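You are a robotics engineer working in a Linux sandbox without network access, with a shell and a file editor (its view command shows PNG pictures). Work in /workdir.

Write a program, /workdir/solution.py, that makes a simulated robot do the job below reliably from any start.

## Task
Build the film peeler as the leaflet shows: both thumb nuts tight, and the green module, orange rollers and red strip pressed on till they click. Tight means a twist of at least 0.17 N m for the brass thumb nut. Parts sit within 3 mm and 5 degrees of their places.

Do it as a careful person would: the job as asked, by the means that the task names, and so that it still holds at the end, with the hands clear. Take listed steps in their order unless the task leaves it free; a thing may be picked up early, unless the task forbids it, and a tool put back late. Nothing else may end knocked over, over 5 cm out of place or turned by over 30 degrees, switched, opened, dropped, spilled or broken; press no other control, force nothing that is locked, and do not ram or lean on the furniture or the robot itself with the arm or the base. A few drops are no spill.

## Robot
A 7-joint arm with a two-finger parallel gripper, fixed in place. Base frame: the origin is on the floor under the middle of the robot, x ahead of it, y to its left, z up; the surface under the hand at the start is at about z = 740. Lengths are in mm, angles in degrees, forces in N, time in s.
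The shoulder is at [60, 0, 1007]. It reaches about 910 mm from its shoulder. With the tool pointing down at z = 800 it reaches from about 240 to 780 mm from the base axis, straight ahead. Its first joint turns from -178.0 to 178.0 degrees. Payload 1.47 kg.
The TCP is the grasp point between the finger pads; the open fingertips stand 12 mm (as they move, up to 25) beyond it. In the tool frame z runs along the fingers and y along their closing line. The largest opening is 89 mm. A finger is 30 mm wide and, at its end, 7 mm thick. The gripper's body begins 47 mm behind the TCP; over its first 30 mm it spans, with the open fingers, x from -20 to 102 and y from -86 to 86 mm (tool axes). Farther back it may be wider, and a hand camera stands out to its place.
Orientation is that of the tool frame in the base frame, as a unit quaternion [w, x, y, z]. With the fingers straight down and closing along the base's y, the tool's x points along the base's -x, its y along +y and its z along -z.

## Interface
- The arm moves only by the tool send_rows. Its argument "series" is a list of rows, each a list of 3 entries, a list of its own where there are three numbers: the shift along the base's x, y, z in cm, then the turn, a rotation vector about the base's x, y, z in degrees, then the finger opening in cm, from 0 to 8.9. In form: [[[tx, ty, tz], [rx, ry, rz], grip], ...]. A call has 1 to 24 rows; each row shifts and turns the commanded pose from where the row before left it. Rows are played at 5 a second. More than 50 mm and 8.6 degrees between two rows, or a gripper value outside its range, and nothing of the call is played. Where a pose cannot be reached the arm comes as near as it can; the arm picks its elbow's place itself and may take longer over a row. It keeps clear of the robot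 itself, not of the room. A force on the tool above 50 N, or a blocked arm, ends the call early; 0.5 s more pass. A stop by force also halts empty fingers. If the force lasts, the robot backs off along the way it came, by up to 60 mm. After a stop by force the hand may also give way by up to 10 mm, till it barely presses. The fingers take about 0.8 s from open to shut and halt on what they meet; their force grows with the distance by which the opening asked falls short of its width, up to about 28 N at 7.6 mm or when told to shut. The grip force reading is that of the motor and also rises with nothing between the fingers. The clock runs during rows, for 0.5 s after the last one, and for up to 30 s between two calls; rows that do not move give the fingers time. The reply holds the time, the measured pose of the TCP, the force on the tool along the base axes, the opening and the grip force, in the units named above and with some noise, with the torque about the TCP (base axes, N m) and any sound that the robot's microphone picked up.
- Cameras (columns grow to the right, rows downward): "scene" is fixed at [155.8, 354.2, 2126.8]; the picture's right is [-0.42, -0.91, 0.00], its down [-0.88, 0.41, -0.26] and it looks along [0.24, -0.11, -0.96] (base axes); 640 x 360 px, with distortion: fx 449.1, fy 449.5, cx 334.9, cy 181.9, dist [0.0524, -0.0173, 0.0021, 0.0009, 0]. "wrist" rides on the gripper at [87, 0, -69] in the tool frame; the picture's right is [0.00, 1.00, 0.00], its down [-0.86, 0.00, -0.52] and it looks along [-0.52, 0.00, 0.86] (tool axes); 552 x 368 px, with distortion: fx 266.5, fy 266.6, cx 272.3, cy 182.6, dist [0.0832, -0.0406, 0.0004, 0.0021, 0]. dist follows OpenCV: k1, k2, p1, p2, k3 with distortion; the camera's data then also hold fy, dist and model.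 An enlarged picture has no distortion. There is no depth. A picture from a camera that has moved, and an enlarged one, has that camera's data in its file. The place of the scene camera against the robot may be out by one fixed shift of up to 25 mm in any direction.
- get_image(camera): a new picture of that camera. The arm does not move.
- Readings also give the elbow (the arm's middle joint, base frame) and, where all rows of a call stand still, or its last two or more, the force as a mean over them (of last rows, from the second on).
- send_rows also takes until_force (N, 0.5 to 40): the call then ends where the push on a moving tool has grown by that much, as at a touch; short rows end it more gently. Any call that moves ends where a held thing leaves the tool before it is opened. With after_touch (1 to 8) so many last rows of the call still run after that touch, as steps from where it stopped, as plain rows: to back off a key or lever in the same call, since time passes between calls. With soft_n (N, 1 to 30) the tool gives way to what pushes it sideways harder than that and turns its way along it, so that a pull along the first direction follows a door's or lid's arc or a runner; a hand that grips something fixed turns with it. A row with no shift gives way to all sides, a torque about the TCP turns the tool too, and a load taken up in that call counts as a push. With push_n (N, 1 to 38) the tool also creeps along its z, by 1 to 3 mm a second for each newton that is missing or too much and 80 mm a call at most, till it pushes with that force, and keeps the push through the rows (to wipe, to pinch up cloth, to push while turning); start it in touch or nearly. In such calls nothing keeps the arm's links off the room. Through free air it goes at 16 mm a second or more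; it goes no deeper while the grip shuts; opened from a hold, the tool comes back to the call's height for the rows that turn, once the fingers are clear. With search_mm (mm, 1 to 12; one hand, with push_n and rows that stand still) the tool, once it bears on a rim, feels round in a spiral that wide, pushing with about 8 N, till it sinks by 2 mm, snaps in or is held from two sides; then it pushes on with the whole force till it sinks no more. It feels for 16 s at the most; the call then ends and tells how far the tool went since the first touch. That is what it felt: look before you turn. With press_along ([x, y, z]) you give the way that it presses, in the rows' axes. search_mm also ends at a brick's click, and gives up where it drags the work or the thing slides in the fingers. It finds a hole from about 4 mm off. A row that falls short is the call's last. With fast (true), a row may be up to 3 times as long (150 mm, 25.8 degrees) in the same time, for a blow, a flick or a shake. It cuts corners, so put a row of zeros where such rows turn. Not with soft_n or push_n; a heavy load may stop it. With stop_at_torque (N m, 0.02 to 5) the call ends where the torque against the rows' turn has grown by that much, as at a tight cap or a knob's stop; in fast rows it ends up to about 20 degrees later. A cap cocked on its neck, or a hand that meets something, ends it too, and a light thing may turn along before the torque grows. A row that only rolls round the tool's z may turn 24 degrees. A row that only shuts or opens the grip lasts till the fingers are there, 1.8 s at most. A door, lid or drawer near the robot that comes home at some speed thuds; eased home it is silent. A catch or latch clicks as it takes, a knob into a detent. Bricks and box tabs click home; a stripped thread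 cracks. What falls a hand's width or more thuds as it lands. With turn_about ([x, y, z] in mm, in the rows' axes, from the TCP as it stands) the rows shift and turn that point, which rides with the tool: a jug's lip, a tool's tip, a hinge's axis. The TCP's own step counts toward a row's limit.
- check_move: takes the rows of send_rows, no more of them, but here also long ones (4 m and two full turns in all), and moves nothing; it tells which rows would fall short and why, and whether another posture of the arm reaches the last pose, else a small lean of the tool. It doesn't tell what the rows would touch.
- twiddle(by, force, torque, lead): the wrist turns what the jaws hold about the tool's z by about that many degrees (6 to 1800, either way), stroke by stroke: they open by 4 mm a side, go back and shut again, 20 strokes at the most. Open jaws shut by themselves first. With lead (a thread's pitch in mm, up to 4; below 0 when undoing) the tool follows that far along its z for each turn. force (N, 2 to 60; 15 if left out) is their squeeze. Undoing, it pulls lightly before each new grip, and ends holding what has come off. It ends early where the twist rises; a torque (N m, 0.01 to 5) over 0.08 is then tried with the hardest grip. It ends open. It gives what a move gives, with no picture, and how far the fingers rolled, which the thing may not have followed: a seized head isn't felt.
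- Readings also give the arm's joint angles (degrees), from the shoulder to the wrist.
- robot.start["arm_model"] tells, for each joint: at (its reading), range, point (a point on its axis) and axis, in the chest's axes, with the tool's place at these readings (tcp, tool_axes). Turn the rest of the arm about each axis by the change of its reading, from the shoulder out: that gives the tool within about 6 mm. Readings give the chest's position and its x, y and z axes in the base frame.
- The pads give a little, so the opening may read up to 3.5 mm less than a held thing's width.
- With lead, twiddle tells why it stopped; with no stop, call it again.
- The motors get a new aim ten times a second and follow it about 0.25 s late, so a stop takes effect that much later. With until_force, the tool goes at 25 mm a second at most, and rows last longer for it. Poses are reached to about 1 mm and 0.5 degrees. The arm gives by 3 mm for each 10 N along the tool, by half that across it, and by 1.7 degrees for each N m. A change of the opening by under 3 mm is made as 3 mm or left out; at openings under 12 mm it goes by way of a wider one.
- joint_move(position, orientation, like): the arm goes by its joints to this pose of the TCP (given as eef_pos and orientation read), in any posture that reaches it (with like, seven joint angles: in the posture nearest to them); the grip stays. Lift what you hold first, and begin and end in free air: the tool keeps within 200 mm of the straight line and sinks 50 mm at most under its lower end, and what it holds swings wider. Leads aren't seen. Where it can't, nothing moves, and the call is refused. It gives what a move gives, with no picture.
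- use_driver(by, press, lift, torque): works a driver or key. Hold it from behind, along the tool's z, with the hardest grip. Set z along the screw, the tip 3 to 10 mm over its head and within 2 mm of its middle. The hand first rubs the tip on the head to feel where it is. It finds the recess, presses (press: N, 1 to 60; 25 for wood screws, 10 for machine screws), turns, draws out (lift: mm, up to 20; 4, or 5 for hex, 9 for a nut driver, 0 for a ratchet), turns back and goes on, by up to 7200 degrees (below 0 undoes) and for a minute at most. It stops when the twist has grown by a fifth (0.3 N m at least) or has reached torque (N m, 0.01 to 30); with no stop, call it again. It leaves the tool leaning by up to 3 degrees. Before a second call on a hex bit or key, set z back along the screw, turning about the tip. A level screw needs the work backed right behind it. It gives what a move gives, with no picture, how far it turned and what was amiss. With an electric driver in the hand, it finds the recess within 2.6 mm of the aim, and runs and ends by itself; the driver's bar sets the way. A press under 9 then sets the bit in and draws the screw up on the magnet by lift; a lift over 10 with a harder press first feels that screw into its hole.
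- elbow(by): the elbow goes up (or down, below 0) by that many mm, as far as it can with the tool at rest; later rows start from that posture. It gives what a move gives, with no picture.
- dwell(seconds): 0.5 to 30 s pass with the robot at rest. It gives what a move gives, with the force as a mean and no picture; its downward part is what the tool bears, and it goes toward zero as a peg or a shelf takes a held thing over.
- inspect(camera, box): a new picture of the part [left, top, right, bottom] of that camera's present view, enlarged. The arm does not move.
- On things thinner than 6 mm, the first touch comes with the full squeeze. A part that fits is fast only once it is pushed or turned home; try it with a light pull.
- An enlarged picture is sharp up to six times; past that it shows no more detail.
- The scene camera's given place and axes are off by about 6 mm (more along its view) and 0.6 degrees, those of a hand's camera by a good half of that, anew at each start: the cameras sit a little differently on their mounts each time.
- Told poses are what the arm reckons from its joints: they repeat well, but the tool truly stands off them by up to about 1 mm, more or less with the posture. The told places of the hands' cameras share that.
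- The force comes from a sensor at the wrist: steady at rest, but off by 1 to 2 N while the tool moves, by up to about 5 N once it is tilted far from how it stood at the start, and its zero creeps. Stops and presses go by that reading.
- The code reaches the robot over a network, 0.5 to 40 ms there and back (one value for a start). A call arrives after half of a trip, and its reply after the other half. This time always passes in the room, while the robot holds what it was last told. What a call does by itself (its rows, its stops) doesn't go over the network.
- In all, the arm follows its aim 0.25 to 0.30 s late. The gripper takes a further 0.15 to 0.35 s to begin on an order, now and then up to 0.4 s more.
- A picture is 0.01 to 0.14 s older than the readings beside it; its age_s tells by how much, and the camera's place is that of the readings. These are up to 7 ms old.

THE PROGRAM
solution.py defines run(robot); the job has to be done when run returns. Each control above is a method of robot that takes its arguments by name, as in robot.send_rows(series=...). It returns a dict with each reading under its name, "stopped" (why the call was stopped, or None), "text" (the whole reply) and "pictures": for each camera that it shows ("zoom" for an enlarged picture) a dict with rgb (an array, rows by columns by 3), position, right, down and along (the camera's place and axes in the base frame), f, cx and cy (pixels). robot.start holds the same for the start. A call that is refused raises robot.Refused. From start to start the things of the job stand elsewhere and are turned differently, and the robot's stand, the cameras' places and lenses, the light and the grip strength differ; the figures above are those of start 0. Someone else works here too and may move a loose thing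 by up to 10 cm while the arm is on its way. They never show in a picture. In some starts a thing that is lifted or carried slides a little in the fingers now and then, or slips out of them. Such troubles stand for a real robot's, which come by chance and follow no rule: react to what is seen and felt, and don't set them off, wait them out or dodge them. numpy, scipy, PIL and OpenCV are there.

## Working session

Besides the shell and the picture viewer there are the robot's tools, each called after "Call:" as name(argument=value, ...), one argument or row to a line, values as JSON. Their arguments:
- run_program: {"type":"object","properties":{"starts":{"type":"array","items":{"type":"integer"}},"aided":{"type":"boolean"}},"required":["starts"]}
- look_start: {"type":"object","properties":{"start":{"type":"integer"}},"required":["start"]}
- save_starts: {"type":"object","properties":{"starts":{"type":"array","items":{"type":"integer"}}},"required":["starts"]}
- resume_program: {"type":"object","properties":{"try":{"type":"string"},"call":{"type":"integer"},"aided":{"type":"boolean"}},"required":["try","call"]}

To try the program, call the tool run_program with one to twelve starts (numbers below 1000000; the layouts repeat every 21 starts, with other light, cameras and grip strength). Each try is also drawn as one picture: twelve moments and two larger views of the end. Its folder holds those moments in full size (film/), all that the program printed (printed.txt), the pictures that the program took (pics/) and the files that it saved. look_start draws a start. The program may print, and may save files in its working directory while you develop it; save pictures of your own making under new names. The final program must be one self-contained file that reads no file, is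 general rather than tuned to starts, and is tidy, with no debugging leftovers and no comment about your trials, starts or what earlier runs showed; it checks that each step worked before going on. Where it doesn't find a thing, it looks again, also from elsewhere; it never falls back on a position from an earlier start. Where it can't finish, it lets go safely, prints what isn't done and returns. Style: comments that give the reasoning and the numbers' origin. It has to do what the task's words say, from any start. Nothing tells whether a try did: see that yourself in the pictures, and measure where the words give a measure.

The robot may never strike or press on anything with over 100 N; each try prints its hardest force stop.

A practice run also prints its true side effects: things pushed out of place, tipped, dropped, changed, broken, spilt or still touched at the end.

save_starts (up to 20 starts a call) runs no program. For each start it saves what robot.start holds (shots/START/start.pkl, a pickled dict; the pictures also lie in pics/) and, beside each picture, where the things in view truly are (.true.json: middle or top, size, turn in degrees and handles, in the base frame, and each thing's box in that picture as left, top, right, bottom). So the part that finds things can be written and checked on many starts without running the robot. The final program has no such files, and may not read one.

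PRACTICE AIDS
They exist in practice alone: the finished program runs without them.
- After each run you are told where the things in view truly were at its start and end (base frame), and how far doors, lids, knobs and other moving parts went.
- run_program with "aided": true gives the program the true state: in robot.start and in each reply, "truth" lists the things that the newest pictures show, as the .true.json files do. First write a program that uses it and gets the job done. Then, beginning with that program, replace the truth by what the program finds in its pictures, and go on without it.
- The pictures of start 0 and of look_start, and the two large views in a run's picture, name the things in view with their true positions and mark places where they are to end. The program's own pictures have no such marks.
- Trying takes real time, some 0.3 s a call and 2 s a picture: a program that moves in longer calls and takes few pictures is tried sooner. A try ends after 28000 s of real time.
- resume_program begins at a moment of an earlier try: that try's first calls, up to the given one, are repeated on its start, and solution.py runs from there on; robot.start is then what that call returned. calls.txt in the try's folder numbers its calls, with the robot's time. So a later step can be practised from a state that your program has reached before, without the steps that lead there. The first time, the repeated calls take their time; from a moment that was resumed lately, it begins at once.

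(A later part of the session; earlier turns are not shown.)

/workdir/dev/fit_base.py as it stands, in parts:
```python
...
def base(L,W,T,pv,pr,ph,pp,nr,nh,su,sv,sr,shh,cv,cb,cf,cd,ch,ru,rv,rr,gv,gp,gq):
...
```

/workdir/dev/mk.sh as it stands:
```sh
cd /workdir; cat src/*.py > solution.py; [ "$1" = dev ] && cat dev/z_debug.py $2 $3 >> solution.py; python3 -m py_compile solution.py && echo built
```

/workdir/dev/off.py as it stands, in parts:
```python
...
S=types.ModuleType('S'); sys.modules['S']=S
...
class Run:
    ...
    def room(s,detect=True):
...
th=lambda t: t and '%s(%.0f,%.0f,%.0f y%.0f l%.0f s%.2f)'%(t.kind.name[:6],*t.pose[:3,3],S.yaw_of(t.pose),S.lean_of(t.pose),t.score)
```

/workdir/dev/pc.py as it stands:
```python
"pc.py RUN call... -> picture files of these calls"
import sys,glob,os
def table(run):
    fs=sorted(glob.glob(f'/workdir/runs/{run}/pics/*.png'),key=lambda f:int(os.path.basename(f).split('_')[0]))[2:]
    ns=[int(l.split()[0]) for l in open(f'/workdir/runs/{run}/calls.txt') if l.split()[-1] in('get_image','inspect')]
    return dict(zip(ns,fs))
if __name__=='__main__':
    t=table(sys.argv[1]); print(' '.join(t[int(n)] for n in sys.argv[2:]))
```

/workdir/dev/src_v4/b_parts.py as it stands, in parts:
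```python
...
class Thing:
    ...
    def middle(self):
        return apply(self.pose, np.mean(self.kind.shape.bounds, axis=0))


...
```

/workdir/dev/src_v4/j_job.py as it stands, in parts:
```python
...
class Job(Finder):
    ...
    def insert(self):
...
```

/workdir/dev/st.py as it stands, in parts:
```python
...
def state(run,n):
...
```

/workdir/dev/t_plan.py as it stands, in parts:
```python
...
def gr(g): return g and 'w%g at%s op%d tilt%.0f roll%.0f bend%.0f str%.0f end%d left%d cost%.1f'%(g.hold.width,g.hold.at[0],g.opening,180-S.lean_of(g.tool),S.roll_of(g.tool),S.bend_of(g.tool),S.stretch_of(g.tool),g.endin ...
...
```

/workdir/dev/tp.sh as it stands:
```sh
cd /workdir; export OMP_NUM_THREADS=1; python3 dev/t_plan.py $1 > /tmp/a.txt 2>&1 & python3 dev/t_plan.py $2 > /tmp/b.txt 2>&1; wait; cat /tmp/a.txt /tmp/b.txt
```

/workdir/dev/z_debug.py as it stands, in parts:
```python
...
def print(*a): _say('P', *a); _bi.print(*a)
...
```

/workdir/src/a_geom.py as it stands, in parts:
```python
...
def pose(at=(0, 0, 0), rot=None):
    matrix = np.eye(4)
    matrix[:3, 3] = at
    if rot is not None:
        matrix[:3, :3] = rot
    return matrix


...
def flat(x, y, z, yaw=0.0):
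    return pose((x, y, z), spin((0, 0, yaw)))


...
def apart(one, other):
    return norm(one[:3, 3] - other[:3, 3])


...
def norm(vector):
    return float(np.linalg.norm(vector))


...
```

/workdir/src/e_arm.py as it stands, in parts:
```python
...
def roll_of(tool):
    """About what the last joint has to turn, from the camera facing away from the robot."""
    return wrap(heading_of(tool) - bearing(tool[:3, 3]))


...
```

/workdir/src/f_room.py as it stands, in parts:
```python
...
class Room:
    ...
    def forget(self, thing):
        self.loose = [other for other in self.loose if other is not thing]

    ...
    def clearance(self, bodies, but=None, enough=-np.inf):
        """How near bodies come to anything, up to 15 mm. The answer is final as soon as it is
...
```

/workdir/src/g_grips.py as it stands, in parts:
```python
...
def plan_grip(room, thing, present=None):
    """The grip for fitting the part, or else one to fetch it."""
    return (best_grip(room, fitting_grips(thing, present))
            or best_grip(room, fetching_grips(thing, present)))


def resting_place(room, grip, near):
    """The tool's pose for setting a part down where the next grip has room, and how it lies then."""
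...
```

```bash
cd /workdir
sh dev/mk.sh dev && cat dev/t_plan.py && time sh dev/tp.sh "0 1 2 3 4 5" "6 7 8 9 10 11"
```

```text
built
import sys,time; sys.path.insert(0,'/workdir/dev')
from off import *
def gr(g): return g and 'w%g at%s op%d tilt%.0f roll%.0f bend%.0f str%.0f end%d left%d cost%.1f'%(g.hold.width,g.hold.at[0],g.opening,180-S.lean_of(g.tool),S.roll_of(g.tool),S.bend_of(g.tool),S.stretch_of(g.tool),g.ending,g.turns_left,g.cost)
if __name__=='__main__':
  for a in sys.argv[1:]:
    r=Run(a if '_' in a else f'013_start{a}'); room=r.room(False); n={k.name:sum(t.kind is k for t in room.loose) for k in S.LEAFLET_ORDER}
    print('==',a,'base',room.base.pose[:2,3],[(k.name,n[k.name]) for k in S.LEAFLET_ORDER if n[k.name]!=len(k.seats)])
    for kind in S.LEAFLET_ORDER:
        ts=[t for t in room.loose if t.kind is kind]
        for t in sorted(ts,key=lambda t:S.apart(t.pose,room.base.pose)):
            t0=time.time(); g=S.plan_grip(room,t)
            if not g or not g.fits:
                try: rp=g and S.resting_place(room,g,t.middle)
                except S.Trouble: rp=None
                print('  ',th(t),'r%.0f'%S.norm(t.middle[:2]-[60,0]),gr(g) or 'NONE <<<<',rp and '-> (%.0f,%.0f) roll%.0f'%(*rp[1].middle[:2],S.roll_of(rp[0])),'%.0fs'%(time.time()-t0),flush=True)
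            room.forget(t)
== 0 base [546.7 220.7] []
   green (415,304,739 y131 l0 s0.94) r468 w49.6 at0 op60 tilt0 roll1 bend31 str398 end0 left0 cost0.8 -> (400,311) roll69 0s
   servo(720,230,739 y-70 l0 s0.86) r699 w17.9 at0 op28 tilt10 roll1 bend40 str572 end10 left0 cost1.8 -> (700,221) roll0 0s
   servo(712,-43,739 y73 l0 s0.76) r654 w17.9 at0 op28 tilt0 roll-13 bend54 str584 end0 left0 cost1.0 -> (700,-19) roll-69 0s
   clamp (629,497,739 y106 l0 s0.98) r755 w13.6 at0.0 op24 tilt30 roll65 bend56 str637 end30 left0 cost6.6 -> (580,431) roll-35 0s
   thumb (684,345,739 y100 l0 s1.00) r713 w24.4 at0 op34 tilt0 roll-4 bend65 str631 end0 left0 cost0.9 -> (640,341) roll0 0s
   thumb (725,461,739 y100 l0 s0.99) r809 w24.4 at0 op34 tilt30 roll6 bend26 str622 end30 left0 cost4.1 -> (610,371) roll35 0s
== 1 base [545.4 220.9] []
   frame(683,522,739 y-178 l0 s0.94) r812 w43.3 at28.0 op53 tilt30 roll-39 bend39 str628 end30 left0 cost6.8 -> (550,461) roll37 0s
   servo(784,-61,739 y-129 l0 s0.84) r726 w31.1 at0 op41 tilt10 roll-123 bend57 str623 end-10 left0 cost3.9 -> (730,-49) roll-69 0s
   servo(510,-165,739 y168 l0 s0.83) r480 w17.9 at0 op28 tilt10 roll96 bend31 str399 end-10 left0 cost3.6 -> (520,-109) roll34 1s
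   thumb (593,616,739 y49 l0 s0.99) r815 w24.4 at0 op34 tilt30 roll0 bend28 str627 end30 left0 cost4.0 -> (490,521) roll35 0s
== 2 base [547.7 220.4] []
   servo(789,-34,740 y128 l0 s0.88) r730 w17.9 at0 op28 tilt10 roll41 bend54 str621 end10 left0 cost2.5 -> (730,-20) roll35 0s
   clamp (707,496,740 y89 l0 s1.00) r815 w13.6 at0.0 op33 tilt40 roll32 bend24 str622 end40 left0 cost9.5 -> (520,490) roll-70 0s
   thumb (589,590,740 y51 l0 s0.99) r792 w24.4 at0 op34 tilt20 roll2 bend44 str636 end20 left0 cost3.2 -> (490,520) roll0 0s
   orange(613,-186,740 y80 l0 s0.84) r584 w13.9 at0 op24 tilt20 roll82 bend51 str527 end-20 left0 cost5.0 -> (610,-140) roll34 4s
== 3 base [598.1 168.2] []
   servo(787,-124,742 y3 l0 s0.76) r738 w31.1 at0 op41 tilt10 roll13 bend52 str624 end10 left0 cost2.0 -> (730,-72) roll0 0s
   clamp (658,456,742 y92 l0 s1.00) r752 w13.6 at0.0 op24 tilt20 roll54 bend54 str634 end20 left0 cost5.4 -> (610,378) roll0 0s
   thumb (703,491,742 y173 l0 s0.99) r809 w24.4 at0 op34 tilt30 roll1 bend26 str621 end30 left0 cost4.0 -> (610,378) roll35 0s
   thumb (708,550,742 y38 l0 s1.00) r850 w24.4 at0 op34 tilt40 roll-2 bend18 str635 end40 left0 cost5.2 -> (550,468) roll70 0s
== 4 base [597.5 169.6] []
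   clamp (773,468,740 y155 l0 s0.98) r853 w13.6 at28.0 op33 tilt60 roll-40 bend23 str632 end60 left0 cost13.1 -> (640,350) roll-73 0s
   thumb (623,575,740 y129 l0 s0.95) r805 w24.4 at0 op34 tilt30 roll-7 bend26 str618 end30 left0 cost4.1 -> (520,500) roll35 0s
   pinch (777,-188,740 y95 l0 s0.90) r741 w25.8 at0 op36 tilt10 roll-10 bend54 str630 end10 left0 cost2.4 -> (700,-160) roll0 0s
   orange(770,-80,740 y95 l0 s0.88) r714 w20.8 at0 op31 tilt0 roll-4 bend66 str632 end0 left0 cost1.1 -> (730,-70) roll0 0s
   orange(887,-86,740 y121 l0 s0.93) r831 w13.9 at0 op24 tilt30 roll23 bend34 str633 end30 left0 cost6.3 -> (730,-100) roll36 0s
== 5 base [547.6 171.2] []
   servo(641,-148,741 y-159 l0 s0.83) r600 w31.1 at0 op41 tilt0 roll35 bend46 str529 end0 left0 cost1.4 -> (670,-159) roll99 0s
   thumb (657,380,741 y141 l0 s0.96) r707 w24.4 at0 op34 tilt0 roll4 bend65 str631 end0 left0 cost0.9 -> (640,351) roll0 0s
   thumb (765,432,741 y95 l0 s0.94) r827 w24.4 at0 op34 tilt30 roll-12 bend33 str637 end30 left0 cost4.9 -> (640,351) roll35 0s
== 6 base [547.3 270.5] []
   green (676,370,740 y44 l0 s0.94) r719 w24.3 at0 op34 tilt0 roll13 bend68 str637 end0 left0 cost1.0 -> (580,421) roll-101 0s
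   clamp (591,659,740 y89 l0 s0.85) r846 w13.6 at0.0 op33 tilt40 roll18 bend23 str638 end40 left0 cost9.3 -> (460,541) roll70 0s
   pinch (536,-117,740 y101 l0 s0.87) r490 w15 at0 op25 tilt10 roll83 bend37 str422 end-10 left0 cost4.1 -> (550,-89) roll34 3s
   orange(759,-109,740 y104 l0 s0.89) r707 w13.9 at0 op24 tilt0 roll23 bend67 str632 end0 left0 cost2.0 -> (730,-89) roll-35 1s
== 7 base [546.6 170. ] []
   thumb (701,390,739 y95 l0 s0.97) r751 w24.4 at0 op34 tilt10 roll4 bend56 str636 end10 left0 cost2.0 -> (640,350) roll0 0s
   thumb (726,454,739 y129 l0 s1.00) r806 w24.4 at0 op34 tilt30 roll5 bend26 str619 end30 left0 cost4.1 -> (640,350) roll35 0s
== 8 base [547.  169.7] []
   clamp (536,554,740 y145 l0 s0.84) r731 w13.6 at0.0 op33 tilt10 roll-64 bend63 str638 end10 left0 cost7.1 -> (520,500) roll0 0s
   thumb (700,500,740 y174 l0 s1.00) r812 w24.4 at0 op34 tilt30 roll1 bend27 str624 end30 left0 cost4.0 -> (610,380) roll35 0s
   pinch (680,389,740 y48 l0 s0.80) r732 w25.8 at0 op36 tilt10 roll1 bend51 str620 end10 left0 cost2.2 -> (640,350) roll0 0s
   orange(523,-223,740 y164 l0 s0.90) r513 w13.9 at0 op24 tilt10 roll113 bend30 str417 end-10 left0 cost4.6 -> (520,-190) roll34 3s
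== 9 base [596.  219.8] []
   frame(596,496,739 y105 l0 s0.91) r731 w43.3 at0.0 op53 tilt10 roll62 bend63 str639 end10 left0 cost3.2 -> (550,460) roll0 1s
   servo(533,-63,739 y82 l0 s0.87) r477 w17.9 at0 op28 tilt0 roll-1 bend32 str407 end0 left0 cost0.8 -> (520,-20) roll35 0s
   clamp (704,430,739 y92 l0 s0.93) r774 w13.6 at0.0 op24 tilt40 roll58 bend46 str630 end40 left0 cost7.5 -> (610,400) roll-70 0s
   thumb (707,568,739 y42 l0 s1.00) r862 w24.4 at0 op34 tilt50 roll-15 bend7 str633 end50 left0 cost7.5 -> (580,430) roll-71 0s
   orange(792,56,739 y9 l0 s0.90) r734 w20.8 at0 op31 tilt10 roll5 bend51 str623 end10 left0 cost2.3 -> (730,70) roll0 0s
   orange(569,-174,739 y35 l0 s0.92) r538 w13.9 at0 op24 tilt20 roll68 bend53 str507 end-20 left0 cost4.8 -> (580,-140) roll34 3s
== 10 base [ 547.1 -130. ] []
   servo(598,-464,739 y137 l0 s0.75) r710 w31.1 at0 op41 tilt0 roll-2 bend66 str634 end0 left0 cost0.9 -> (580,-430) roll35 0s
   pinch (710,-504,739 y18 l0 s0.84) r823 w15 at0 op25 tilt30 roll-4 bend31 str633 end30 left0 cost4.7 -> (580,-430) roll35 0s
   orange(656,-421,739 y115 l0 s0.87) r730 w20.8 at0 op31 tilt10 roll0 bend50 str618 end10 left0 cost2.2 -> (610,-370) roll0 0s
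== 11 base [546.8 -29.7] []
   frame(782,345,740 y-173 l0 s0.95) r800 w43.3 at0.0 op53 tilt30 roll-19 bend28 str618 end30 left0 cost5.1 -> (670,300) roll-70 0s
   servo(476,-214,740 y78 l0 s0.80) r468 w17.9 at0 op28 tilt0 roll15 bend32 str397 end0 left0 cost1.1 -> (490,-180) roll-35 0s
   servo(566,-424,740 y-14 l0 s0.82) r660 w17.9 at0 op28 tilt20 roll116 bend40 str550 end-20 left0 cost4.8 -> (580,-390) roll99 1s
   orange(838,-285,740 y167 l0 s0.88) r829 w13.9 at0 op24 tilt30 roll7 bend34 str640 end30 left0 cost5.7 -> (700,-210) roll35 0s
real	0m17.369s
user	0m27.978s
sys	0m0.161s
```

```bash
cd /workdir && ls runs | tail -40; nproc; cat /tmp/t2.py 2>/dev/null | head -60
```

```text
012_start3
012_start4
012_start5
012_start6
013_start0
013_start1
013_start10
013_start11
013_start2
013_start3
013_start4
013_start5
013_start6
013_start7
013_start8
013_start9
014_start1
014_start12
014_start13
014_start14
014_start15
014_start16
014_start17
014_start18
014_start19
014_start2
014_start4
014_start6
015_start0
015_start10
015_start11
015_start27
015_start3
015_start34
015_start38
015_start4
015_start5
015_start7
015_start8
015_start9
2
import sys; sys.path.insert(0,'/workdir/dev')
from st import *
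room,pic,lost=state('014_start4',144)
bar=room.loose_of(S.BAR)[0]; g=S.plan_grip(room,bar); print(th(bar),g.tool[:3,3],g.ending)
tool,there=S.resting_place(room,g,bar.middle); print(th(there),tool[:3,3])
room.forget(bar)
class A: pass
c=S.Carrier.__new__(S.Carrier); c.room=room; c.held=S.Thing(S.BAR,g.in_hand); c.grip=g; c.arm=A(); c.arm.aim=c.arm.tool=g.tool; c.arm.gap=14; c.arm.is_twisted=False; c.arm.opening=0
out=[]; c.arm.play=lambda poses: out.extend(poses)
ch=c.clear_height
def f(t): h=ch(t); print('  ch',t[:3,3],h); return h
c.clear_height=f
c.travel(S.raised(tool,12))
for p in out: print(p[:3,3], round(room.leeway(S.apply(p@g.in_hand,S.BAR.shape.wire),30.),1), S.apply(p@g.in_hand,[[-98,0,0],[98,0,0]]).ravel())
im=draw(room,[(S.BAR.shape,p@g.in_hand) for p in out]); cv2.imwrite('/workdir/pics/s.png',cv2.resize(im[50:320,100:500],None,fx=3,fy=3))
```

```bash
cd /workdir && cat dev/off.py; time sh dev/tp.sh "014_start12 014_start13 014_start14 014_start15 015_start27" "014_start16 014_start17 014_start18 014_start19 015_start34 015_start38"
```

```text
"offline harness: rebuild rooms of gym runs"
import sys,pickle,glob,re,os; sys.path[:0]=['/workdir/dev','/workdir']
import pc,vis0,numpy as np,cv2,types
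S=types.ModuleType('S'); sys.modules['S']=S
exec(compile(''.join(open(f).read() for f in sorted(glob.glob('/workdir/src/*.py'))),'S','exec'),S.__dict__); S.note=lambda *a:None
np.set_printoptions(precision=1,suppress=True,linewidth=200)
KINDS={k.name:k for k in (S.BASE,*S.LEAFLET_ORDER)}
def gaps(run):
    g={};cur=89
    for l in open(f'/workdir/runs/{run}/log.txt'):
        m=re.match(r' #(\d+)',l)
        if m:
            x=re.search(r' g ([\d.]+) ',l); cur=float(x.group(1)) if x else cur; g[int(m.group(1))]=cur
    return g
class Run:
    def __init__(s,run):
        s.run=run; s.d=pickle.load(open(f'/workdir/runs/{run}/room.pkl','rb')); s.t=pc.table(run); s.g=gaps(run)
    def pic(s,n): return S.Picture(vis0.load(s.t[n]),s.d['error'],s.g[n])
    def room(s,detect=True):
        room=S.Room(S.Thing(S.BASE,s.d['base']),s.d['tint']); a,b=s.d['calls']
        ps=[s.pic(n) for n in s.t if a<n<=b]; f=f'/workdir/runs/{s.run}/loose.pkl'
        if detect or not os.path.exists(f):
            for p in ps: room.update(p)
            pickle.dump([(t.kind.name,t.pose,t.score) for t in room.loose],open(f,'wb'))
        else:
            room.loose=[S.Thing(KINDS[k],p,sc) for k,p,sc in pickle.load(open(f,'rb'))]
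            for p in ps: p.sort_colours(room.tint,room.level)
        for p in ps: room.carve(p)
        return room
th=lambda t: t and '%s(%.0f,%.0f,%.0f y%.0f l%.0f s%.2f)'%(t.kind.name[:6],*t.pose[:3,3],S.yaw_of(t.pose),S.lean_of(t.pose),t.score)
Traceback (most recent call last):
  File "/workdir/dev/t_plan.py", line 6, in <module>
    r=Run(a if '_' in a else f'013_start{a}'); room=r.room(False); n={k.name:sum(t.kind is k for t in room.loose) for k in S.LEAFLET_ORDER}
  File "/workdir/dev/off.py", line 17, in __init__
    s.run=run; s.d=pickle.load(open(f'/workdir/runs/{run}/room.pkl','rb')); s.t=pc.table(run); s.g=gaps(run)
                               ~~~~^^^^^^^^^^^^^^^^^^^^^^^^^^^^^^^^^^^^^^
FileNotFoundError: [Errno 2] No such file or directory: '/workdir/runs/014_start12/room.pkl'
Traceback (most recent call last):
  File "/workdir/dev/t_plan.py", line 6, in <module>
    r=Run(a if '_' in a else f'013_start{a}'); room=r.room(False); n={k.name:sum(t.kind is k for t in room.loose) for k in S.LEAFLET_ORDER}
  File "/workdir/dev/off.py", line 17, in __init__
    s.run=run; s.d=pickle.load(open(f'/workdir/runs/{run}/room.pkl','rb')); s.t=pc.table(run); s.g=gaps(run)
                               ~~~~^^^^^^^^^^^^^^^^^^^^^^^^^^^^^^^^^^^^^^
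FileNotFoundError: [Errno 2] No such file or directory: '/workdir/runs/014_start16/room.pkl'
real	0m0.398s
user	0m0.662s
sys	0m0.082s
```

```bash
cd /workdir && for k in servo pinch orange; do python3 dev/ins.py '015*' $k | cut -c1-220 | head -60; done | head -150
```

```text
0 #94 u3 @9.4 u8 @-0.4 h-0.4 
0 #111 u3 @-0.7 h-0.7 
0 #153 u3 @-0.7 h-0.7 
0 #180 u3 @-0.1 h-0.1 
10 #81 u3 @9.8 u8 @9.7 P8/2[-0.8,0.3,-10.1] @-0.6 h-0.6 
10 #100 u3 @9.8 u8 @9.8 P8/2[-0.2,0.5,-10.1] @-0.5 h-0.5 
10 #118 u3 @0.3 h0.3 
10 #144 u3 @9.4 u8 @-0.1 h-0.1 
11 #112 u3 @9.9 u8 @0.0 h0.0 
11 #128 u3 @-0.3 h-0.3 
11 #144 u3 @0.1 h0.1 
11 #159 u3 @-0.1 h-0.1 
27 #92 u3 @-0.6 h-0.6 
27 #108 u3 @-1.5 h-1.5 
27 #124 u3 @9.5 u8 @9.1 P8/2-[F-0,-1,7][-0.2,-0.5,0.0] u1.5 @-0.8 h-0.8 
27 #143 u3 @9.1 u8 @-0.7 h-0.7 
3 #79 u3 @9.4 u8 @-0.3 h-0.3 
3 #95 u3 @-0.3 h-0.3 
3 #111 u3 @0.1 h0.1 
3 #138 u3 @9.7 u8 @9.6 P8/2[-0.3,-0.3,-10.0] @-0.7 h-0.7 
34 #90 u3 @0.3 h0.3 
34 #105 u3 @0.3 h0.3 
34 #120 u3 @0.2 h0.2 
34 #136 u3 @9.8 u8 @-0.2 h-0.2 
38 #93 u3 @0.1 h0.1 
38 #109 u3 @9.4 u8 @-0.2 h-0.2 
38 #126 u3 @-0.1 h-0.1 
38 #153 u3 @9.8 u8 @-0.1 h-0.1 
4 #81 u3 @-0.3 h-0.3 
4 #96 u3 @-0.7 h-0.7 
4 #116 u3 @9.6 u8 @9.3 P8/2-[F-5,1,7][0.1,0.2,0.0] u1.5 @-0.5 h-0.5 
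4 #135 u3 @10.0 u8 @-0.0 h-0.0 
5 #79 u3 @-0.2 h-0.2 
5 #96 u3 @0.0 h0.0 
5 #112 u3 @-0.3 h-0.3 
5 #128 u3 @9.8 u8 @9.7 P8/2[-1.2,-0.3,-10.0] @-0.7 h-0.7 
7 #82 u3 @9.1 u8 @-0.7 h-0.7 
7 #98 u3 @-0.7 h-0.7 
7 #115 P Setback: the arm was stopped in row 17: the held
7 #137 u3 @-0.3 h-0.3 
7 #154 S(z-3.2 0.84 0.92) u3 @-0.5 h-0.5 
8 #101 u3 @-0.2 h-0.2 
8 #116 u3 @9.5 u8 @-0.4 h-0.4 
8 #133 u3 @9.9 u8 @10.0 P8/2[-0.6,-0.8,-9.8] @-0.1 h-0.1 
8 #152 u3 @9.2 u8 @-0.6 h-0.6 
9 #91 u3 @9.4 u8 @-0.5 h-0.5 
9 #109 u3 @0.2 h0.2 
9 #125 u3 @-0.3 h-0.3 
9 #153 u3 @9.5 u8 @-0.1 h-0.1 
0 #299 u3- u3 @-0.6 h-0.6 
0 #315 u3- u3 @-0.5 h-0.5 
0 #331 u3- u3 @-0.5 h-0.5 
0 #347 u3- u3 @-0.7 h-0.7 
10 #221 u3- u3 @0.2 h0.2 
10 #237 u3- u3 @-0.4 h-0.4 
10 #253 u3 @25.2 u8 @-0.3 h-0.3 
10 #281 u3- u3 @-0.1 h-0.1 
11 #230 u3- u3 @-0.2 h-0.2 
11 #246 u3- u3 @-0.5 h-0.5 
11 #262 u3 @25.1 u8 @-0.2 h-0.2 
11 #278 u3- u3 @-0.5 h-0.5 
27 #245 u3 @24.7 u8 @-0.6 h-0.6 
27 #261 u3- u3 @-0.5 h-0.5 
27 #277 u3 @24.1 u8 @-1.0 h-1.0 
27 #294 u3- u3 @-0.1 h-0.1 
3 #248 u3- u3 @0.0 h0.0 
3 #264 u3- u3 @-0.1 h-0.1 
3 #303 u3- u3 @-0.7 h-0.7 
3 #319 u3- u3 @-0.5 h-0.5 
34 #266 u3- u3 @-0.0 h-0.0 
34 #282 u3 @25.6 u8 @-0.2 h-0.2 
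34 #298 u3 @25.4 u8 @-0.3 h-0.3 
34 #315 u3 @25.7 u8 @0.4 h0.4 
38 #250 u3- u3 @-0.4 h-0.4 
38 #266 u3 @26.0 u8 @25.5 P8/2[-0.8,-0.3,-25.9] @-0.3 h-0.3 
38 #283 u3- u3 @-0.0 h-0.0 
38 #299 u3- u3 @0.1 h0.1 
4 #245 u3- u3 @-0.6 h-0.6 
4 #261 u3- u3 @-0.7 h-0.7 
4 #278 u3 @25.1 u8 @-0.4 h-0.4 
4 #306 u3- u3 @-0.5 h-0.5 
5 #211 u3- u3 @-0.9 h-0.9 
5 #227 u3- u3 @-0.6 h-0.6 
5 #243 u3- u3 @-0.5 h-0.5 
5 #259 u3 @24.9 u8 @-0.1 h-0.1 
7 #248 u3- u3 @-0.7 h-0.7 
7 #264 u3 @24.7 u8 @-0.9 h-0.9 
7 #280 u3 @24.3 u8 @-1.1 h-1.1 
7 #296 u3 @24.2 u8 @-0.9 h-0.9 
8 #248 u3 @24.4 u8 @-0.7 h-0.7 
8 #264 u3- u3 @-0.6 h-0.6 
8 #280 u3 @24.9 u8 @-0.5 h-0.5 
8 #307 u3 @24.8 u8 @-0.8 h-0.8 
9 #250 u3- u3 @-0.5 h-0.5 
9 #266 u3- u3 @-0.8 h-0.8 
9 #282 u3 @24.5 u8 @-0.8 h-0.8 
9 #298 u3- u3 @-0.7 h-0.7 
0 #363 u3 @0.1 u12 u20* h-1.5 
0 #379 u3 @-0.3 u12 u20* h-1.4 
0 #396 u3 @-0.3 u12 u20* h-1.7 
0 #413 u3 @2.6 u8 @0.1 u12 u20* h-1.4 
10 #297 u3 @0.9 u12 u20* h-0.6 
10 #313 u3 @0.9 u12 u20* h-0.8 
10 #329 u3 @0.6 u12 u20* h-0.8 
10 #357 u3 @0.8 u12 u20* h-0.6 
11 #294 u3 @0.6 u12 u20* h-1.0 
11 #310 u3 @3.6 u8 @0.4 u12 u20* h-1.0 
11 #327 u3 @3.5 u8 @0.6 u12 u20* h-0.8 
11 #355 u3 @0.5 u12 u20* h-1.1 
27 #311 u3 @3.0 u8 @2.6 P30/2*[-0.7,-0.4,-3.9] @-1.0 h-1.0 
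27 #327 u3 @3.0 u8 @2.8 P30/2*[-1.4,0.0,-4.4] @-1.4 h-1.4 
27 #343 u3 @-0.1 u12 u20* h-1.7 
27 #360 u3 @2.1 u12 u20* h-1.5 
3 #336 u3 @3.3 u8 @2.9 P30/2*[-0.5,-0.2,-1.0] @-1.1 h-1.1 
3 #352 u3 @2.7 u8 @2.4 u12 u20* h-1.6 
3 #369 u3 @0.1 u12 u20* h-1.4 
3 #385 u3 @2.9 u8 @-0.2 u12 u20* h-1.5 
34 #332 u3 @0.8 u12 u20* h-0.8 
34 #348 u3 @3.6 u8 @1.2 u12 u20* h-0.3 
34 #365 u3 @3.0 u8 @0.5 u12 u20* h-0.7 
34 #383 u3 @3.0 u8 @0.2 u12 u20* h-1.1 
38 #315 u3 @0.7 u12 u20* h-1.1 
38 #331 u3 @3.4 u8 @0.6 u12 u20* h-0.6 
38 #348 u3 @3.5 u8 @3.0 P30/2*[-1.0,-0.1,-0.7] @-0.8 h-0.8 
38 #364 u3 @0.8 u12 u20* h-0.8 
4 #322 u3 @2.9 u8 @0.2 u12 u20* h-0.8 
4 #339 u3 @0.5 u12 u20* h-1.3 
4 #367 u3 @2.9 u8 @0.4 u12 u20* h-1.1 
4 #395 u3 @3.5 u8 @3.3 P30/2*[-0.1,-0.4,-4.1] @-0.8 h-0.8 
5 #275 u3 @3.4 u8 @2.9 P30/2-[F-2,-1,9][0.2,0.2,-0.3] u1.5 @0.8 u12 u20* h-0.6 
5 #294 u3 @3.0 u8 @3.0 P30/2*[-0.9,0.1,-4.6] @-1.5 h-1.5 
5 #310 u3 @0.3 u12 u20* h-1.1 
5 #326 u3 @0.4 u12 u20* h-1.1 
7 #313 u3 @0.3 u12 u20* h-1.0 
7 #329 u3 @0.1 u12 u20* h-1.4 
7 #346 u3 @0.4 u12 u20* h-1.1 
7 #363 u3 @2.5 u8 @2.5 P30/2*[-1.0,-0.2,-3.9] @-1.4 h-1.4 
8 #323 P Setback: the arm was stopped in row 11: the held
8 #344 u3 @0.6 u12 u20* h-1.2 
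8 #360 u3 @0.9 u12 u20* h-0.6 
8 #377 u3 @3.1 u8 @0.2 u12 u20* h-0.8 
8 #395 u3 @0.4 u12 u20* h-0.9 
9 #314 u3 @0.6 u12 u20* h-0.9 
9 #330 u3 @0.0 u12 u20* h-1.6 
9 #358 u3 @1.8 u12 u20* h-1.6 
9 #385 u3 @0.5 u12 u20* h-1.3 
```

```bash
cd /workdir && cat dev/st.py; ls runs/014_start12 | grep state | head -3; cat runs/015_start3/printed.txt | head -30; grep -h -i "moved\|someone" runs/01[45]_start*/printed.txt | head
```

```text
"state(run, n): the room of a dev run at a saved state; draw(room, bodies) -> top view"
import sys; sys.path.insert(0,'/workdir/dev')
from off import *
def state(run,n):
    fs=sorted(glob.glob(f'/workdir/runs/{run}/state_*.pkl')); f=[f for f in fs if int(f[-8:-4])<=n][-1]
    d=pickle.load(open(f,'rb')); t=pc.table(run); g=gaps(run)
    room=S.Room(S.Thing(S.BASE,d['base']),d['tint']); T=lambda L:[S.Thing(KINDS[k],*r) for k,*r in L]
    room.fitted=T(d['fitted']); room.loose=T(d['loose']); room.failures=d['failures']
    pic=lambda n:S.Picture(vis0.load(t[n]),d['error'],g[n])
    first=pickle.load(open(fs[0],'rb')); now=room.fitted,room.loose
    for i,v in enumerate(d['views']):
        e=d if i>=7 else first
        if i>=7: e=pickle.load(open([f for f in fs if int(f[-8:-4])<=v][-1],'rb'))
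        room.fitted,room.loose=T(e['fitted']),T(e['loose'])
        p=pic(v); p.sort_colours(room.tint,room.level); room.carve(p)
    room.fitted,room.loose=now
    return room,pic,T(d['lost'])
def free(room,points,views=None):
    ok=np.zeros(len(points),bool)
    for picture,bare in views or room.views:
        px=picture.pixels(points); seen=picture.shows(px)&(points[:,2]<picture.eye[2]-30)
        seen[seen]=bare[tuple(px[seen].round().astype(int).T[::-1])]>0; ok|=seen
    return ok
def draw(room,bodies=(),views=None):
    by=room.base.pose[1,3]
    xs=np.arange(1100,280,-2.); ys=np.arange(by+700,by-700,-2.); X,Y=np.meshgrid(xs,ys,indexing='ij')
    im=np.zeros(X.shape+(3,),np.uint8)
    for h,c in ((90,(60,60,60)),(60,(110,110,110)),(30,(170,170,170)),(3,(240,240,240))):
        im[free(room,np.c_[X.ravel(),Y.ravel(),np.full(X.size,room.level+h)],views).reshape(X.shape)]=c
    for (shape,place),col in [(t.body,(0,0,255)) for t in room.things]+[(b,(255,128,0)) for b in bodies]:
        c=S.apply(place,shape.corners); u=np.c_[(by+700-c[:,1])/2,(1100-c[:,0])/2].astype(np.int32)
        cv2.polylines(im,[cv2.convexHull(u)],True,col,1)
    return im
state_0040.pkl
state_0057.pkl
state_0073.pkl
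Setback: the fingers shut to 0.0 mm at the pinch roller.
The film peeler is built.
```

```bash
cd /workdir && cat > dev/t_plan2.py <<'E'
import sys,time; sys.path.insert(0,'/workdir/dev')
from st import *
from t_plan import gr
mv=float(sys.argv[1]); rng=np.random.default_rng(int(sys.argv[2]))
for a in sys.argv[3:]:
    n0=int(sorted(glob.glob(f'/workdir/runs/{a}/state_*.pkl'))[0][-8:-4]); room,pic,_=state(a,n0); tot=bad=0
    print('==',a,'base',room.base.pose[:2,3])
    for kind in S.LEAFLET_ORDER:
        ts=[t for t in room.loose if t.kind is kind]
        for t in sorted(ts,key=lambda t:S.apart(t.pose,room.base.pose)):
            for k in range(3 if mv else 1):
                u=t
                if mv:
                    an=rng.uniform(0,6.3); u=S.Thing(kind,S.pose((mv*np.cos(an),mv*np.sin(an),0))@t.pose@S.flat(0,0,0,rng.uniform(-30,30)))
                    if room.clearance([u.body],t,10)<10: continue
                    room.forget(t); room.loose.append(u)
                g=S.plan_grip(room,u); tot+=1; rp=True
                if g and not g.fits:
                    try: rp=S.resting_place(room,g,u.middle)
                    except S.Trouble: rp=None
                if not g or not rp or (not mv and not g.fits and g.cost>7):
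                    bad+=not g or not rp
                    print('  ',th(u),'r%.0f'%S.norm(u.middle[:2]-[60,0]),gr(g) or 'NONE <<<<',g and rp and '-> (%.0f,%.0f) roll%.0f'%(*rp[1].middle[:2],S.roll_of(rp[0])),flush=True)
                if mv: room.forget(u); room.loose.append(t)
            room.forget(t)
    print('  bad',bad,'of',tot)
E
export OMP_NUM_THREADS=1
(python3 dev/t_plan2.py 0 0 014_start12 014_start13 014_start14 014_start15 015_start27 > /tmp/a.txt 2>&1 &  python3 dev/t_plan2.py 0 0 014_start16 014_start17 014_start18 014_start19 015_start34 015_start38 > /tmp/b.txt 2>&1; wait; cat /tmp/a.txt /tmp/b.txt)
```

```text
== 014_start12 base [596.7  20.8]
  bad 0 of 18
== 014_start13 base [646.9 171.4]
  bad 0 of 18
== 014_start14 base [547.1 119.2]
  bad 0 of 18
== 014_start15 base [546.4 219.4]
  bad 0 of 18
== 015_start27 base [546.2 269.9]
   clamp (589,660,740 y89 l0 s0.85) r846 w13.6 at0.0 op33 tilt40 roll18 bend22 str638 end40 left0 cost9.3 -> (460,540) roll70
  bad 0 of 18
== 014_start16 base [ 547.5 -230.7]
  bad 0 of 18
== 014_start17 base [596.8 219.6]
   thumb (673,611,740 y87 l0 s1.00) r866 w24.4 at0 op34 tilt50 roll-18 bend12 str639 end50 left0 cost7.6 -> (550,460) roll-71
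  bad 0 of 18
== 014_start18 base [546.8 169.5]
  bad 0 of 18
== 014_start19 base [547.4 -30.5]
  bad 0 of 18
== 015_start34 base [646.  170.8]
  bad 0 of 18
== 015_start38 base [596.7 220.2]
   thumb (672,613,740 y42 l0 s0.98) r866 w24.4 at0 op34 tilt50 roll12 bend7 str636 end50 left0 cost7.6 -> (520,490) roll-71
  bad 0 of 18
```

```bash
cd /workdir && export OMP_NUM_THREADS=1
(timeout 500 python3 dev/t_plan2.py 100 0 014_start12 014_start13 014_start14 014_start15 015_start27 015_start3 015_start4 015_start9 > /tmp/a.txt 2>&1 & timeout 500 python3 dev/t_plan2.py 100 0 014_start16 014_start17 014_start18 014_start19 015_start34 015_start38 015_start10 015_start11 > /tmp/b.txt 2>&1; wait; cat /tmp/a.txt /tmp/b.txt)
```

```text
== 014_start12 base [596.7  20.8]
   thumb (921,339,739 y102 l0 s1.00) r925 NONE <<<< None
  bad 1 of 38
== 014_start13 base [646.9 171.4]
  bad 0 of 40
== 014_start14 base [547.1 119.2]
   servo(876,-132,740 y-124 l0 s1.00) r826 NONE <<<< None
  bad 1 of 44
== 014_start15 base [546.4 219.4]
   thumb (734,615,739 y146 l0 s1.00) r912 NONE <<<< None
   thumb (810,566,739 y122 l0 s1.00) r939 NONE <<<< None
  bad 2 of 36
== 015_start27 base [546.2 269.9]
  bad 0 of 35
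== 015_start3 base [598.  168.3]
   thumb (789,543,742 y43 l0 s1.00) r909 NONE <<<< None
   thumb (794,601,742 y72 l0 s1.00) r949 NONE <<<< None
   thumb (798,509,742 y81 l0 s1.00) r896 NONE <<<< None
  bad 3 of 44
== 015_start4 base [597.4 169.7]
   clamp (831,549,740 y130 l0 s1.00) r947 NONE <<<< None
   orange(984,-65,740 y169 l0 s1.00) r926 NONE <<<< None
   orange(928,-177,740 y117 l0 s1.00) r886 NONE <<<< None
   orange(945,-168,740 y125 l0 s1.00) r901 NONE <<<< None
  bad 4 of 37
== 015_start9 base [595.8 219.8]
  bad 0 of 35
== 014_start16 base [ 547.5 -230.7]
  bad 0 of 37
== 014_start17 base [596.8 219.6]
   thumb (768,578,740 y65 l0 s1.00) r914 NONE <<<< None
  bad 1 of 32
== 014_start18 base [546.8 169.5]
  bad 0 of 35
== 014_start19 base [547.4 -30.5]
  bad 0 of 33
== 015_start34 base [646.  170.8]
  bad 0 of 36
== 015_start38 base [596.7 220.2]
   thumb (759,663,740 y31 l0 s1.00) r963 NONE <<<< None
   thumb (763,570,740 y40 l0 s1.00) r905 NONE <<<< None
   thumb (753,553,740 y39 l0 s1.00) r886 NONE <<<< None
  bad 3 of 36
== 015_start10 base [ 547.1 -130.1]
   pinch (806,-529,740 y29 l0 s1.00) r915 NONE <<<< None
   pinch (796,-555,740 y42 l0 s1.00) r922 NONE <<<< None
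  bad 2 of 40
== 015_start11 base [546.8 -29.8]
   orange(902,-364,740 y93 l0 s1.00) r917 NONE <<<< None
  bad 1 of 35
```

```bash
cd /workdir && sed -i "s#glob.glob('/workdir/src/\*.py')#glob.glob(os.environ.get('SRC','/workdir/src')+'/*.py')#" dev/off.py && export OMP_NUM_THREADS=1 SRC=/workdir/dev/src_v4
(timeout 500 python3 dev/t_plan2.py 100 0 014_start12 014_start13 014_start14 014_start15 015_start27 015_start3 015_start4 015_start9 > /tmp/a.txt 2>&1 & timeout 500 python3 dev/t_plan2.py 100 0 014_start16 014_start17 014_start18 014_start19 015_start34 015_start38 015_start10 015_start11 > /tmp/b.txt 2>&1; wait; cat /tmp/a.txt /tmp/b.txt | grep -v "bad 0\|==")
```

```text
   thumb (921,339,739 y102 l0 s1.00) r925 NONE <<<< None
  bad 1 of 38
   servo(876,-132,740 y-124 l0 s1.00) r826 NONE <<<< None
  bad 1 of 44
   thumb (734,615,739 y146 l0 s1.00) r912 NONE <<<< None
   thumb (810,566,739 y122 l0 s1.00) r939 NONE <<<< None
  bad 2 of 36
   thumb (789,543,742 y43 l0 s1.00) r909 NONE <<<< None
   thumb (794,601,742 y72 l0 s1.00) r949 NONE <<<< None
   thumb (798,509,742 y81 l0 s1.00) r896 NONE <<<< None
  bad 3 of 44
   clamp (831,549,740 y130 l0 s1.00) r947 NONE <<<< None
   orange(984,-65,740 y169 l0 s1.00) r926 NONE <<<< None
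   orange(945,-168,740 y125 l0 s1.00) r901 NONE <<<< None
  bad 3 of 37
   thumb (768,578,740 y65 l0 s1.00) r914 NONE <<<< None
  bad 1 of 32
   thumb (759,663,740 y31 l0 s1.00) r963 NONE <<<< None
   thumb (763,570,740 y40 l0 s1.00) r905 NONE <<<< None
   thumb (753,553,740 y39 l0 s1.00) r886 NONE <<<< None
  bad 3 of 36
   pinch (806,-529,740 y29 l0 s1.00) r915 NONE <<<< None
   pinch (796,-555,740 y42 l0 s1.00) r922 NONE <<<< None
  bad 2 of 40
   orange(902,-364,740 y93 l0 s1.00) r917 NONE <<<< None
  bad 1 of 35
```

```bash
cd /workdir && grep -n "SEARCH\|look_round\|Setback" runs/014_start*/log.txt runs/015_start*/log.txt | cut -c1-200 | head -90
```

```text
runs/014_start1/log.txt:296:P Setback: the arm was stopped in row 10: the held thing left the tool.
runs/014_start1/log.txt:300:SEARCH bar(423,471,759 y-98 l0 s1.00)
runs/014_start1/log.txt:324:look_round -> bar(396,508,739 y-100 l0 s0.85) cpu5
runs/014_start1/log.txt:613:P Setback: the arm was stopped in row 8: the held thing left the tool.
runs/014_start1/log.txt:617:SEARCH roller(585,-57,759 y-100 l0 s1.00)
runs/014_start1/log.txt:640:look_round -> roller(584,-91,739 y-71 l0 s0.90) cpu4
runs/014_start13/log.txt:287:P Setback: the fingers shut to 0.0 mm at the thumb nut.
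runs/014_start13/log.txt:288:SEARCH nut(446,209,740 y27 l0 s0.93)
runs/014_start13/log.txt:311:look_round -> nut(374,249,740 y169 l0 s0.78) cpu4
runs/014_start16/log.txt:101:SEARCH frame(735,118,740 y68 l0 s0.87)
runs/014_start16/log.txt:126:look_round -> frame(736,118,740 y69 l0 s0.80) cpu7
runs/014_start16/log.txt:339:look_round -> bar(511,-230,779 y90 l0 s0.85) cpu7
runs/014_start16/log.txt:703:look_round -> strip(552,-230,805 y-90 l0 s0.81) cpu6
runs/014_start17/log.txt:334:look_round -> bar(563,235,797 y-88 l173 s0.96) cpu7
runs/014_start17/log.txt:335:P Setback: the clamp bar does not sit on its place.
runs/014_start17/log.txt:582:P Setback: the fingers shut to 20.8 mm at the orange roller.
runs/014_start17/log.txt:583:SEARCH roller(582,56,740 y7 l0 s0.83)
runs/014_start17/log.txt:607:look_round -> roller(581,57,740 y30 l0 s0.86) cpu5
runs/014_start19/log.txt:339:P Setback: the clamp bar does not go down on to its place.
runs/014_start19/log.txt:400:look_round -> bar(509,-31,778 y-90 l0 s0.83) cpu7
runs/014_start19/log.txt:534:P Setback: the fingers shut to 0.0 mm at the pinch roller.
runs/014_start19/log.txt:535:SEARCH roller(440,-322,740 y144 l0 s0.94)
runs/014_start19/log.txt:559:look_round -> roller(511,-354,740 y75 l0 s0.92) cpu5
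runs/014_start4/log.txt:563:P Setback: the fingers met something on their way to the orange roller.
runs/014_start4/log.txt:564:SEARCH roller(770,-80,740 y28 l0 s0.85)
runs/014_start4/log.txt:584:look_round -> roller(769,-80,740 y-59 l0 s0.83) cpu4
runs/014_start4/log.txt:596:P Setback: the fingers met something on their way to the orange roller.
runs/014_start4/log.txt:597:SEARCH roller(769,-80,740 y-59 l0 s0.86)
runs/014_start4/log.txt:618:look_round -> roller(769,-80,740 y19 l0 s0.87) cpu4
runs/014_start4/log.txt:671:SEARCH roller(886,-87,740 y170 l0 s0.94)
runs/014_start4/log.txt:698:look_round -> None cpu5
runs/014_start4/log.txt:716:look_round -> roller(898,-109,740 y-127 l0 s0.67) cpu3
runs/014_start4/log.txt:723:SEARCH roller(898,-109,740 y-127 l0 s0.67)
runs/014_start4/log.txt:747:look_round -> None cpu4
runs/014_start4/log.txt:749:look_round -> None cpu0
runs/014_start4/log.txt:775:look_round -> roller(901,-112,740 y-106 l0 s0.57) cpu4
runs/014_start4/log.txt:787:P Setback: the fingers met something on their way to the orange roller.
runs/014_start4/log.txt:788:SEARCH roller(901,-112,740 y-106 l0 s0.52)
runs/014_start4/log.txt:813:look_round -> roller(910,-123,740 y-112 l0 s0.74) cpu4
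runs/014_start4/log.txt:825:P Setback: the fingers met something on their way to the orange roller.
runs/014_start4/log.txt:826:SEARCH roller(910,-123,740 y-112 l0 s0.72)
runs/014_start4/log.txt:851:look_round -> roller(911,-124,740 y-64 l0 s0.76) cpu4
runs/014_start4/log.txt:863:P Setback: the fingers met something on their way to the orange roller.
runs/014_start4/log.txt:864:SEARCH roller(911,-123,740 y-64 l0 s0.72)
runs/014_start4/log.txt:890:look_round -> roller(912,-124,740 y-35 l0 s0.77) cpu4
runs/014_start4/log.txt:902:P Setback: the fingers met something on their way to the orange roller.
runs/014_start4/log.txt:903:SEARCH roller(911,-124,740 y-35 l0 s0.70)
runs/014_start4/log.txt:927:look_round -> roller(912,-124,740 y-158 l0 s0.77) cpu4
runs/014_start4/log.txt:939:P Setback: the fingers met something on their way to the orange roller.
runs/014_start4/log.txt:940:SEARCH roller(912,-125,740 y-158 l0 s0.69)
runs/014_start4/log.txt:966:look_round -> roller(913,-125,740 y-150 l0 s0.82) cpu4
runs/014_start4/log.txt:978:P Setback: the fingers met something on their way to the orange roller.
runs/014_start4/log.txt:979:SEARCH roller(912,-125,740 y-150 l0 s0.79)
runs/014_start4/log.txt:1003:look_round -> roller(913,-126,740 y153 l0 s0.84) cpu4
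runs/014_start4/log.txt:1015:P Setback: the fingers met something on their way to the orange roller.
runs/014_start6/log.txt:71:P Setback: the arm was stopped in row 8: the held thing left the tool.
runs/014_start6/log.txt:75:SEARCH module(612,394,775 y55 l0 s1.00)
runs/014_start6/log.txt:99:look_round -> module(662,376,740 y48 l0 s0.85) cpu6
runs/014_start6/log.txt:198:look_round -> frame(514,271,790 y-86 l6 s0.90) cpu9
runs/014_start6/log.txt:199:P Setback: the frame does not sit on its place.
runs/014_start6/log.txt:448:P Setback: the arm was stopped in row 15: the held thing left the tool.
runs/014_start6/log.txt:452:SEARCH nut(474,331,806 y-63 l0 s1.00)
runs/014_start6/log.txt:474:look_round -> nut(453,379,740 y-51 l0 s0.75) cpu5
runs/015_start0/log.txt:215:SEARCH servo(720,230,739 y-69 l0 s0.94)
runs/015_start0/log.txt:239:look_round -> servo(720,229,739 y-69 l0 s0.80) cpu6
runs/015_start0/log.txt:440:SEARCH nut(726,461,739 y95 l0 s1.00)
runs/015_start0/log.txt:464:look_round -> nut(727,461,739 y-163 l0 s0.72) cpu4
runs/015_start27/log.txt:279:P Setback: the arm was stopped in row 3: the arm was blocked.
runs/015_start27/log.txt:280:SEARCH bar(590,658,740 y89 l0 s0.85)
runs/015_start27/log.txt:307:look_round -> bar(590,658,740 y-91 l0 s0.95) cpu5
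runs/015_start3/log.txt:493:P Setback: the fingers shut to 0.0 mm at the pinch roller.
runs/015_start3/log.txt:494:SEARCH roller(631,-199,742 y37 l0 s0.93)
runs/015_start3/log.txt:518:look_round -> roller(592,-154,742 y60 l0 s0.96) cpu4
runs/015_start34/log.txt:267:SEARCH bar(513,396,740 y111 l0 s0.81)
runs/015_start34/log.txt:292:look_round -> bar(512,396,740 y111 l0 s0.82) cpu5
runs/015_start34/log.txt:297:SEARCH bar(512,396,740 y111 l0 s0.82)
runs/015_start34/log.txt:322:look_round -> bar(513,396,740 y111 l0 s0.99) cpu5
runs/015_start34/log.txt:327:SEARCH bar(513,396,740 y111 l0 s0.99)
runs/015_start34/log.txt:352:look_round -> bar(512,396,740 y111 l0 s0.98) cpu5
runs/015_start4/log.txt:283:SEARCH bar(640,349,740 y141 l0 s1.00)
runs/015_start4/log.txt:307:look_round -> bar(640,347,740 y-42 l0 s0.99) cpu6
runs/015_start7/log.txt:203:P Setback: the arm was stopped in row 17: the held thing left the tool.
runs/015_start7/log.txt:207:SEARCH servo(607,53,774 y1 l0 s1.00)
runs/015_start7/log.txt:232:look_round -> servo(623,30,739 y19 l0 s0.81) cpu7
runs/015_start8/log.txt:72:P Setback: the fingers shut to 0.0 mm at the green module.
runs/015_start8/log.txt:73:SEARCH module(427,142,740 y-1 l0 s0.95)
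runs/015_start8/log.txt:98:look_round -> module(339,136,740 y-1 l0 s0.85) cpu6
runs/015_start8/log.txt:580:P Setback: the arm was stopped in row 11: the held thing left the tool.
runs/015_start8/log.txt:584:SEARCH roller(608,40,777 y-93 l0 s1.00)
runs/015_start8/log.txt:608:look_round -> roller(616,-6,740 y-69 l0 s0.86) cpu5
```

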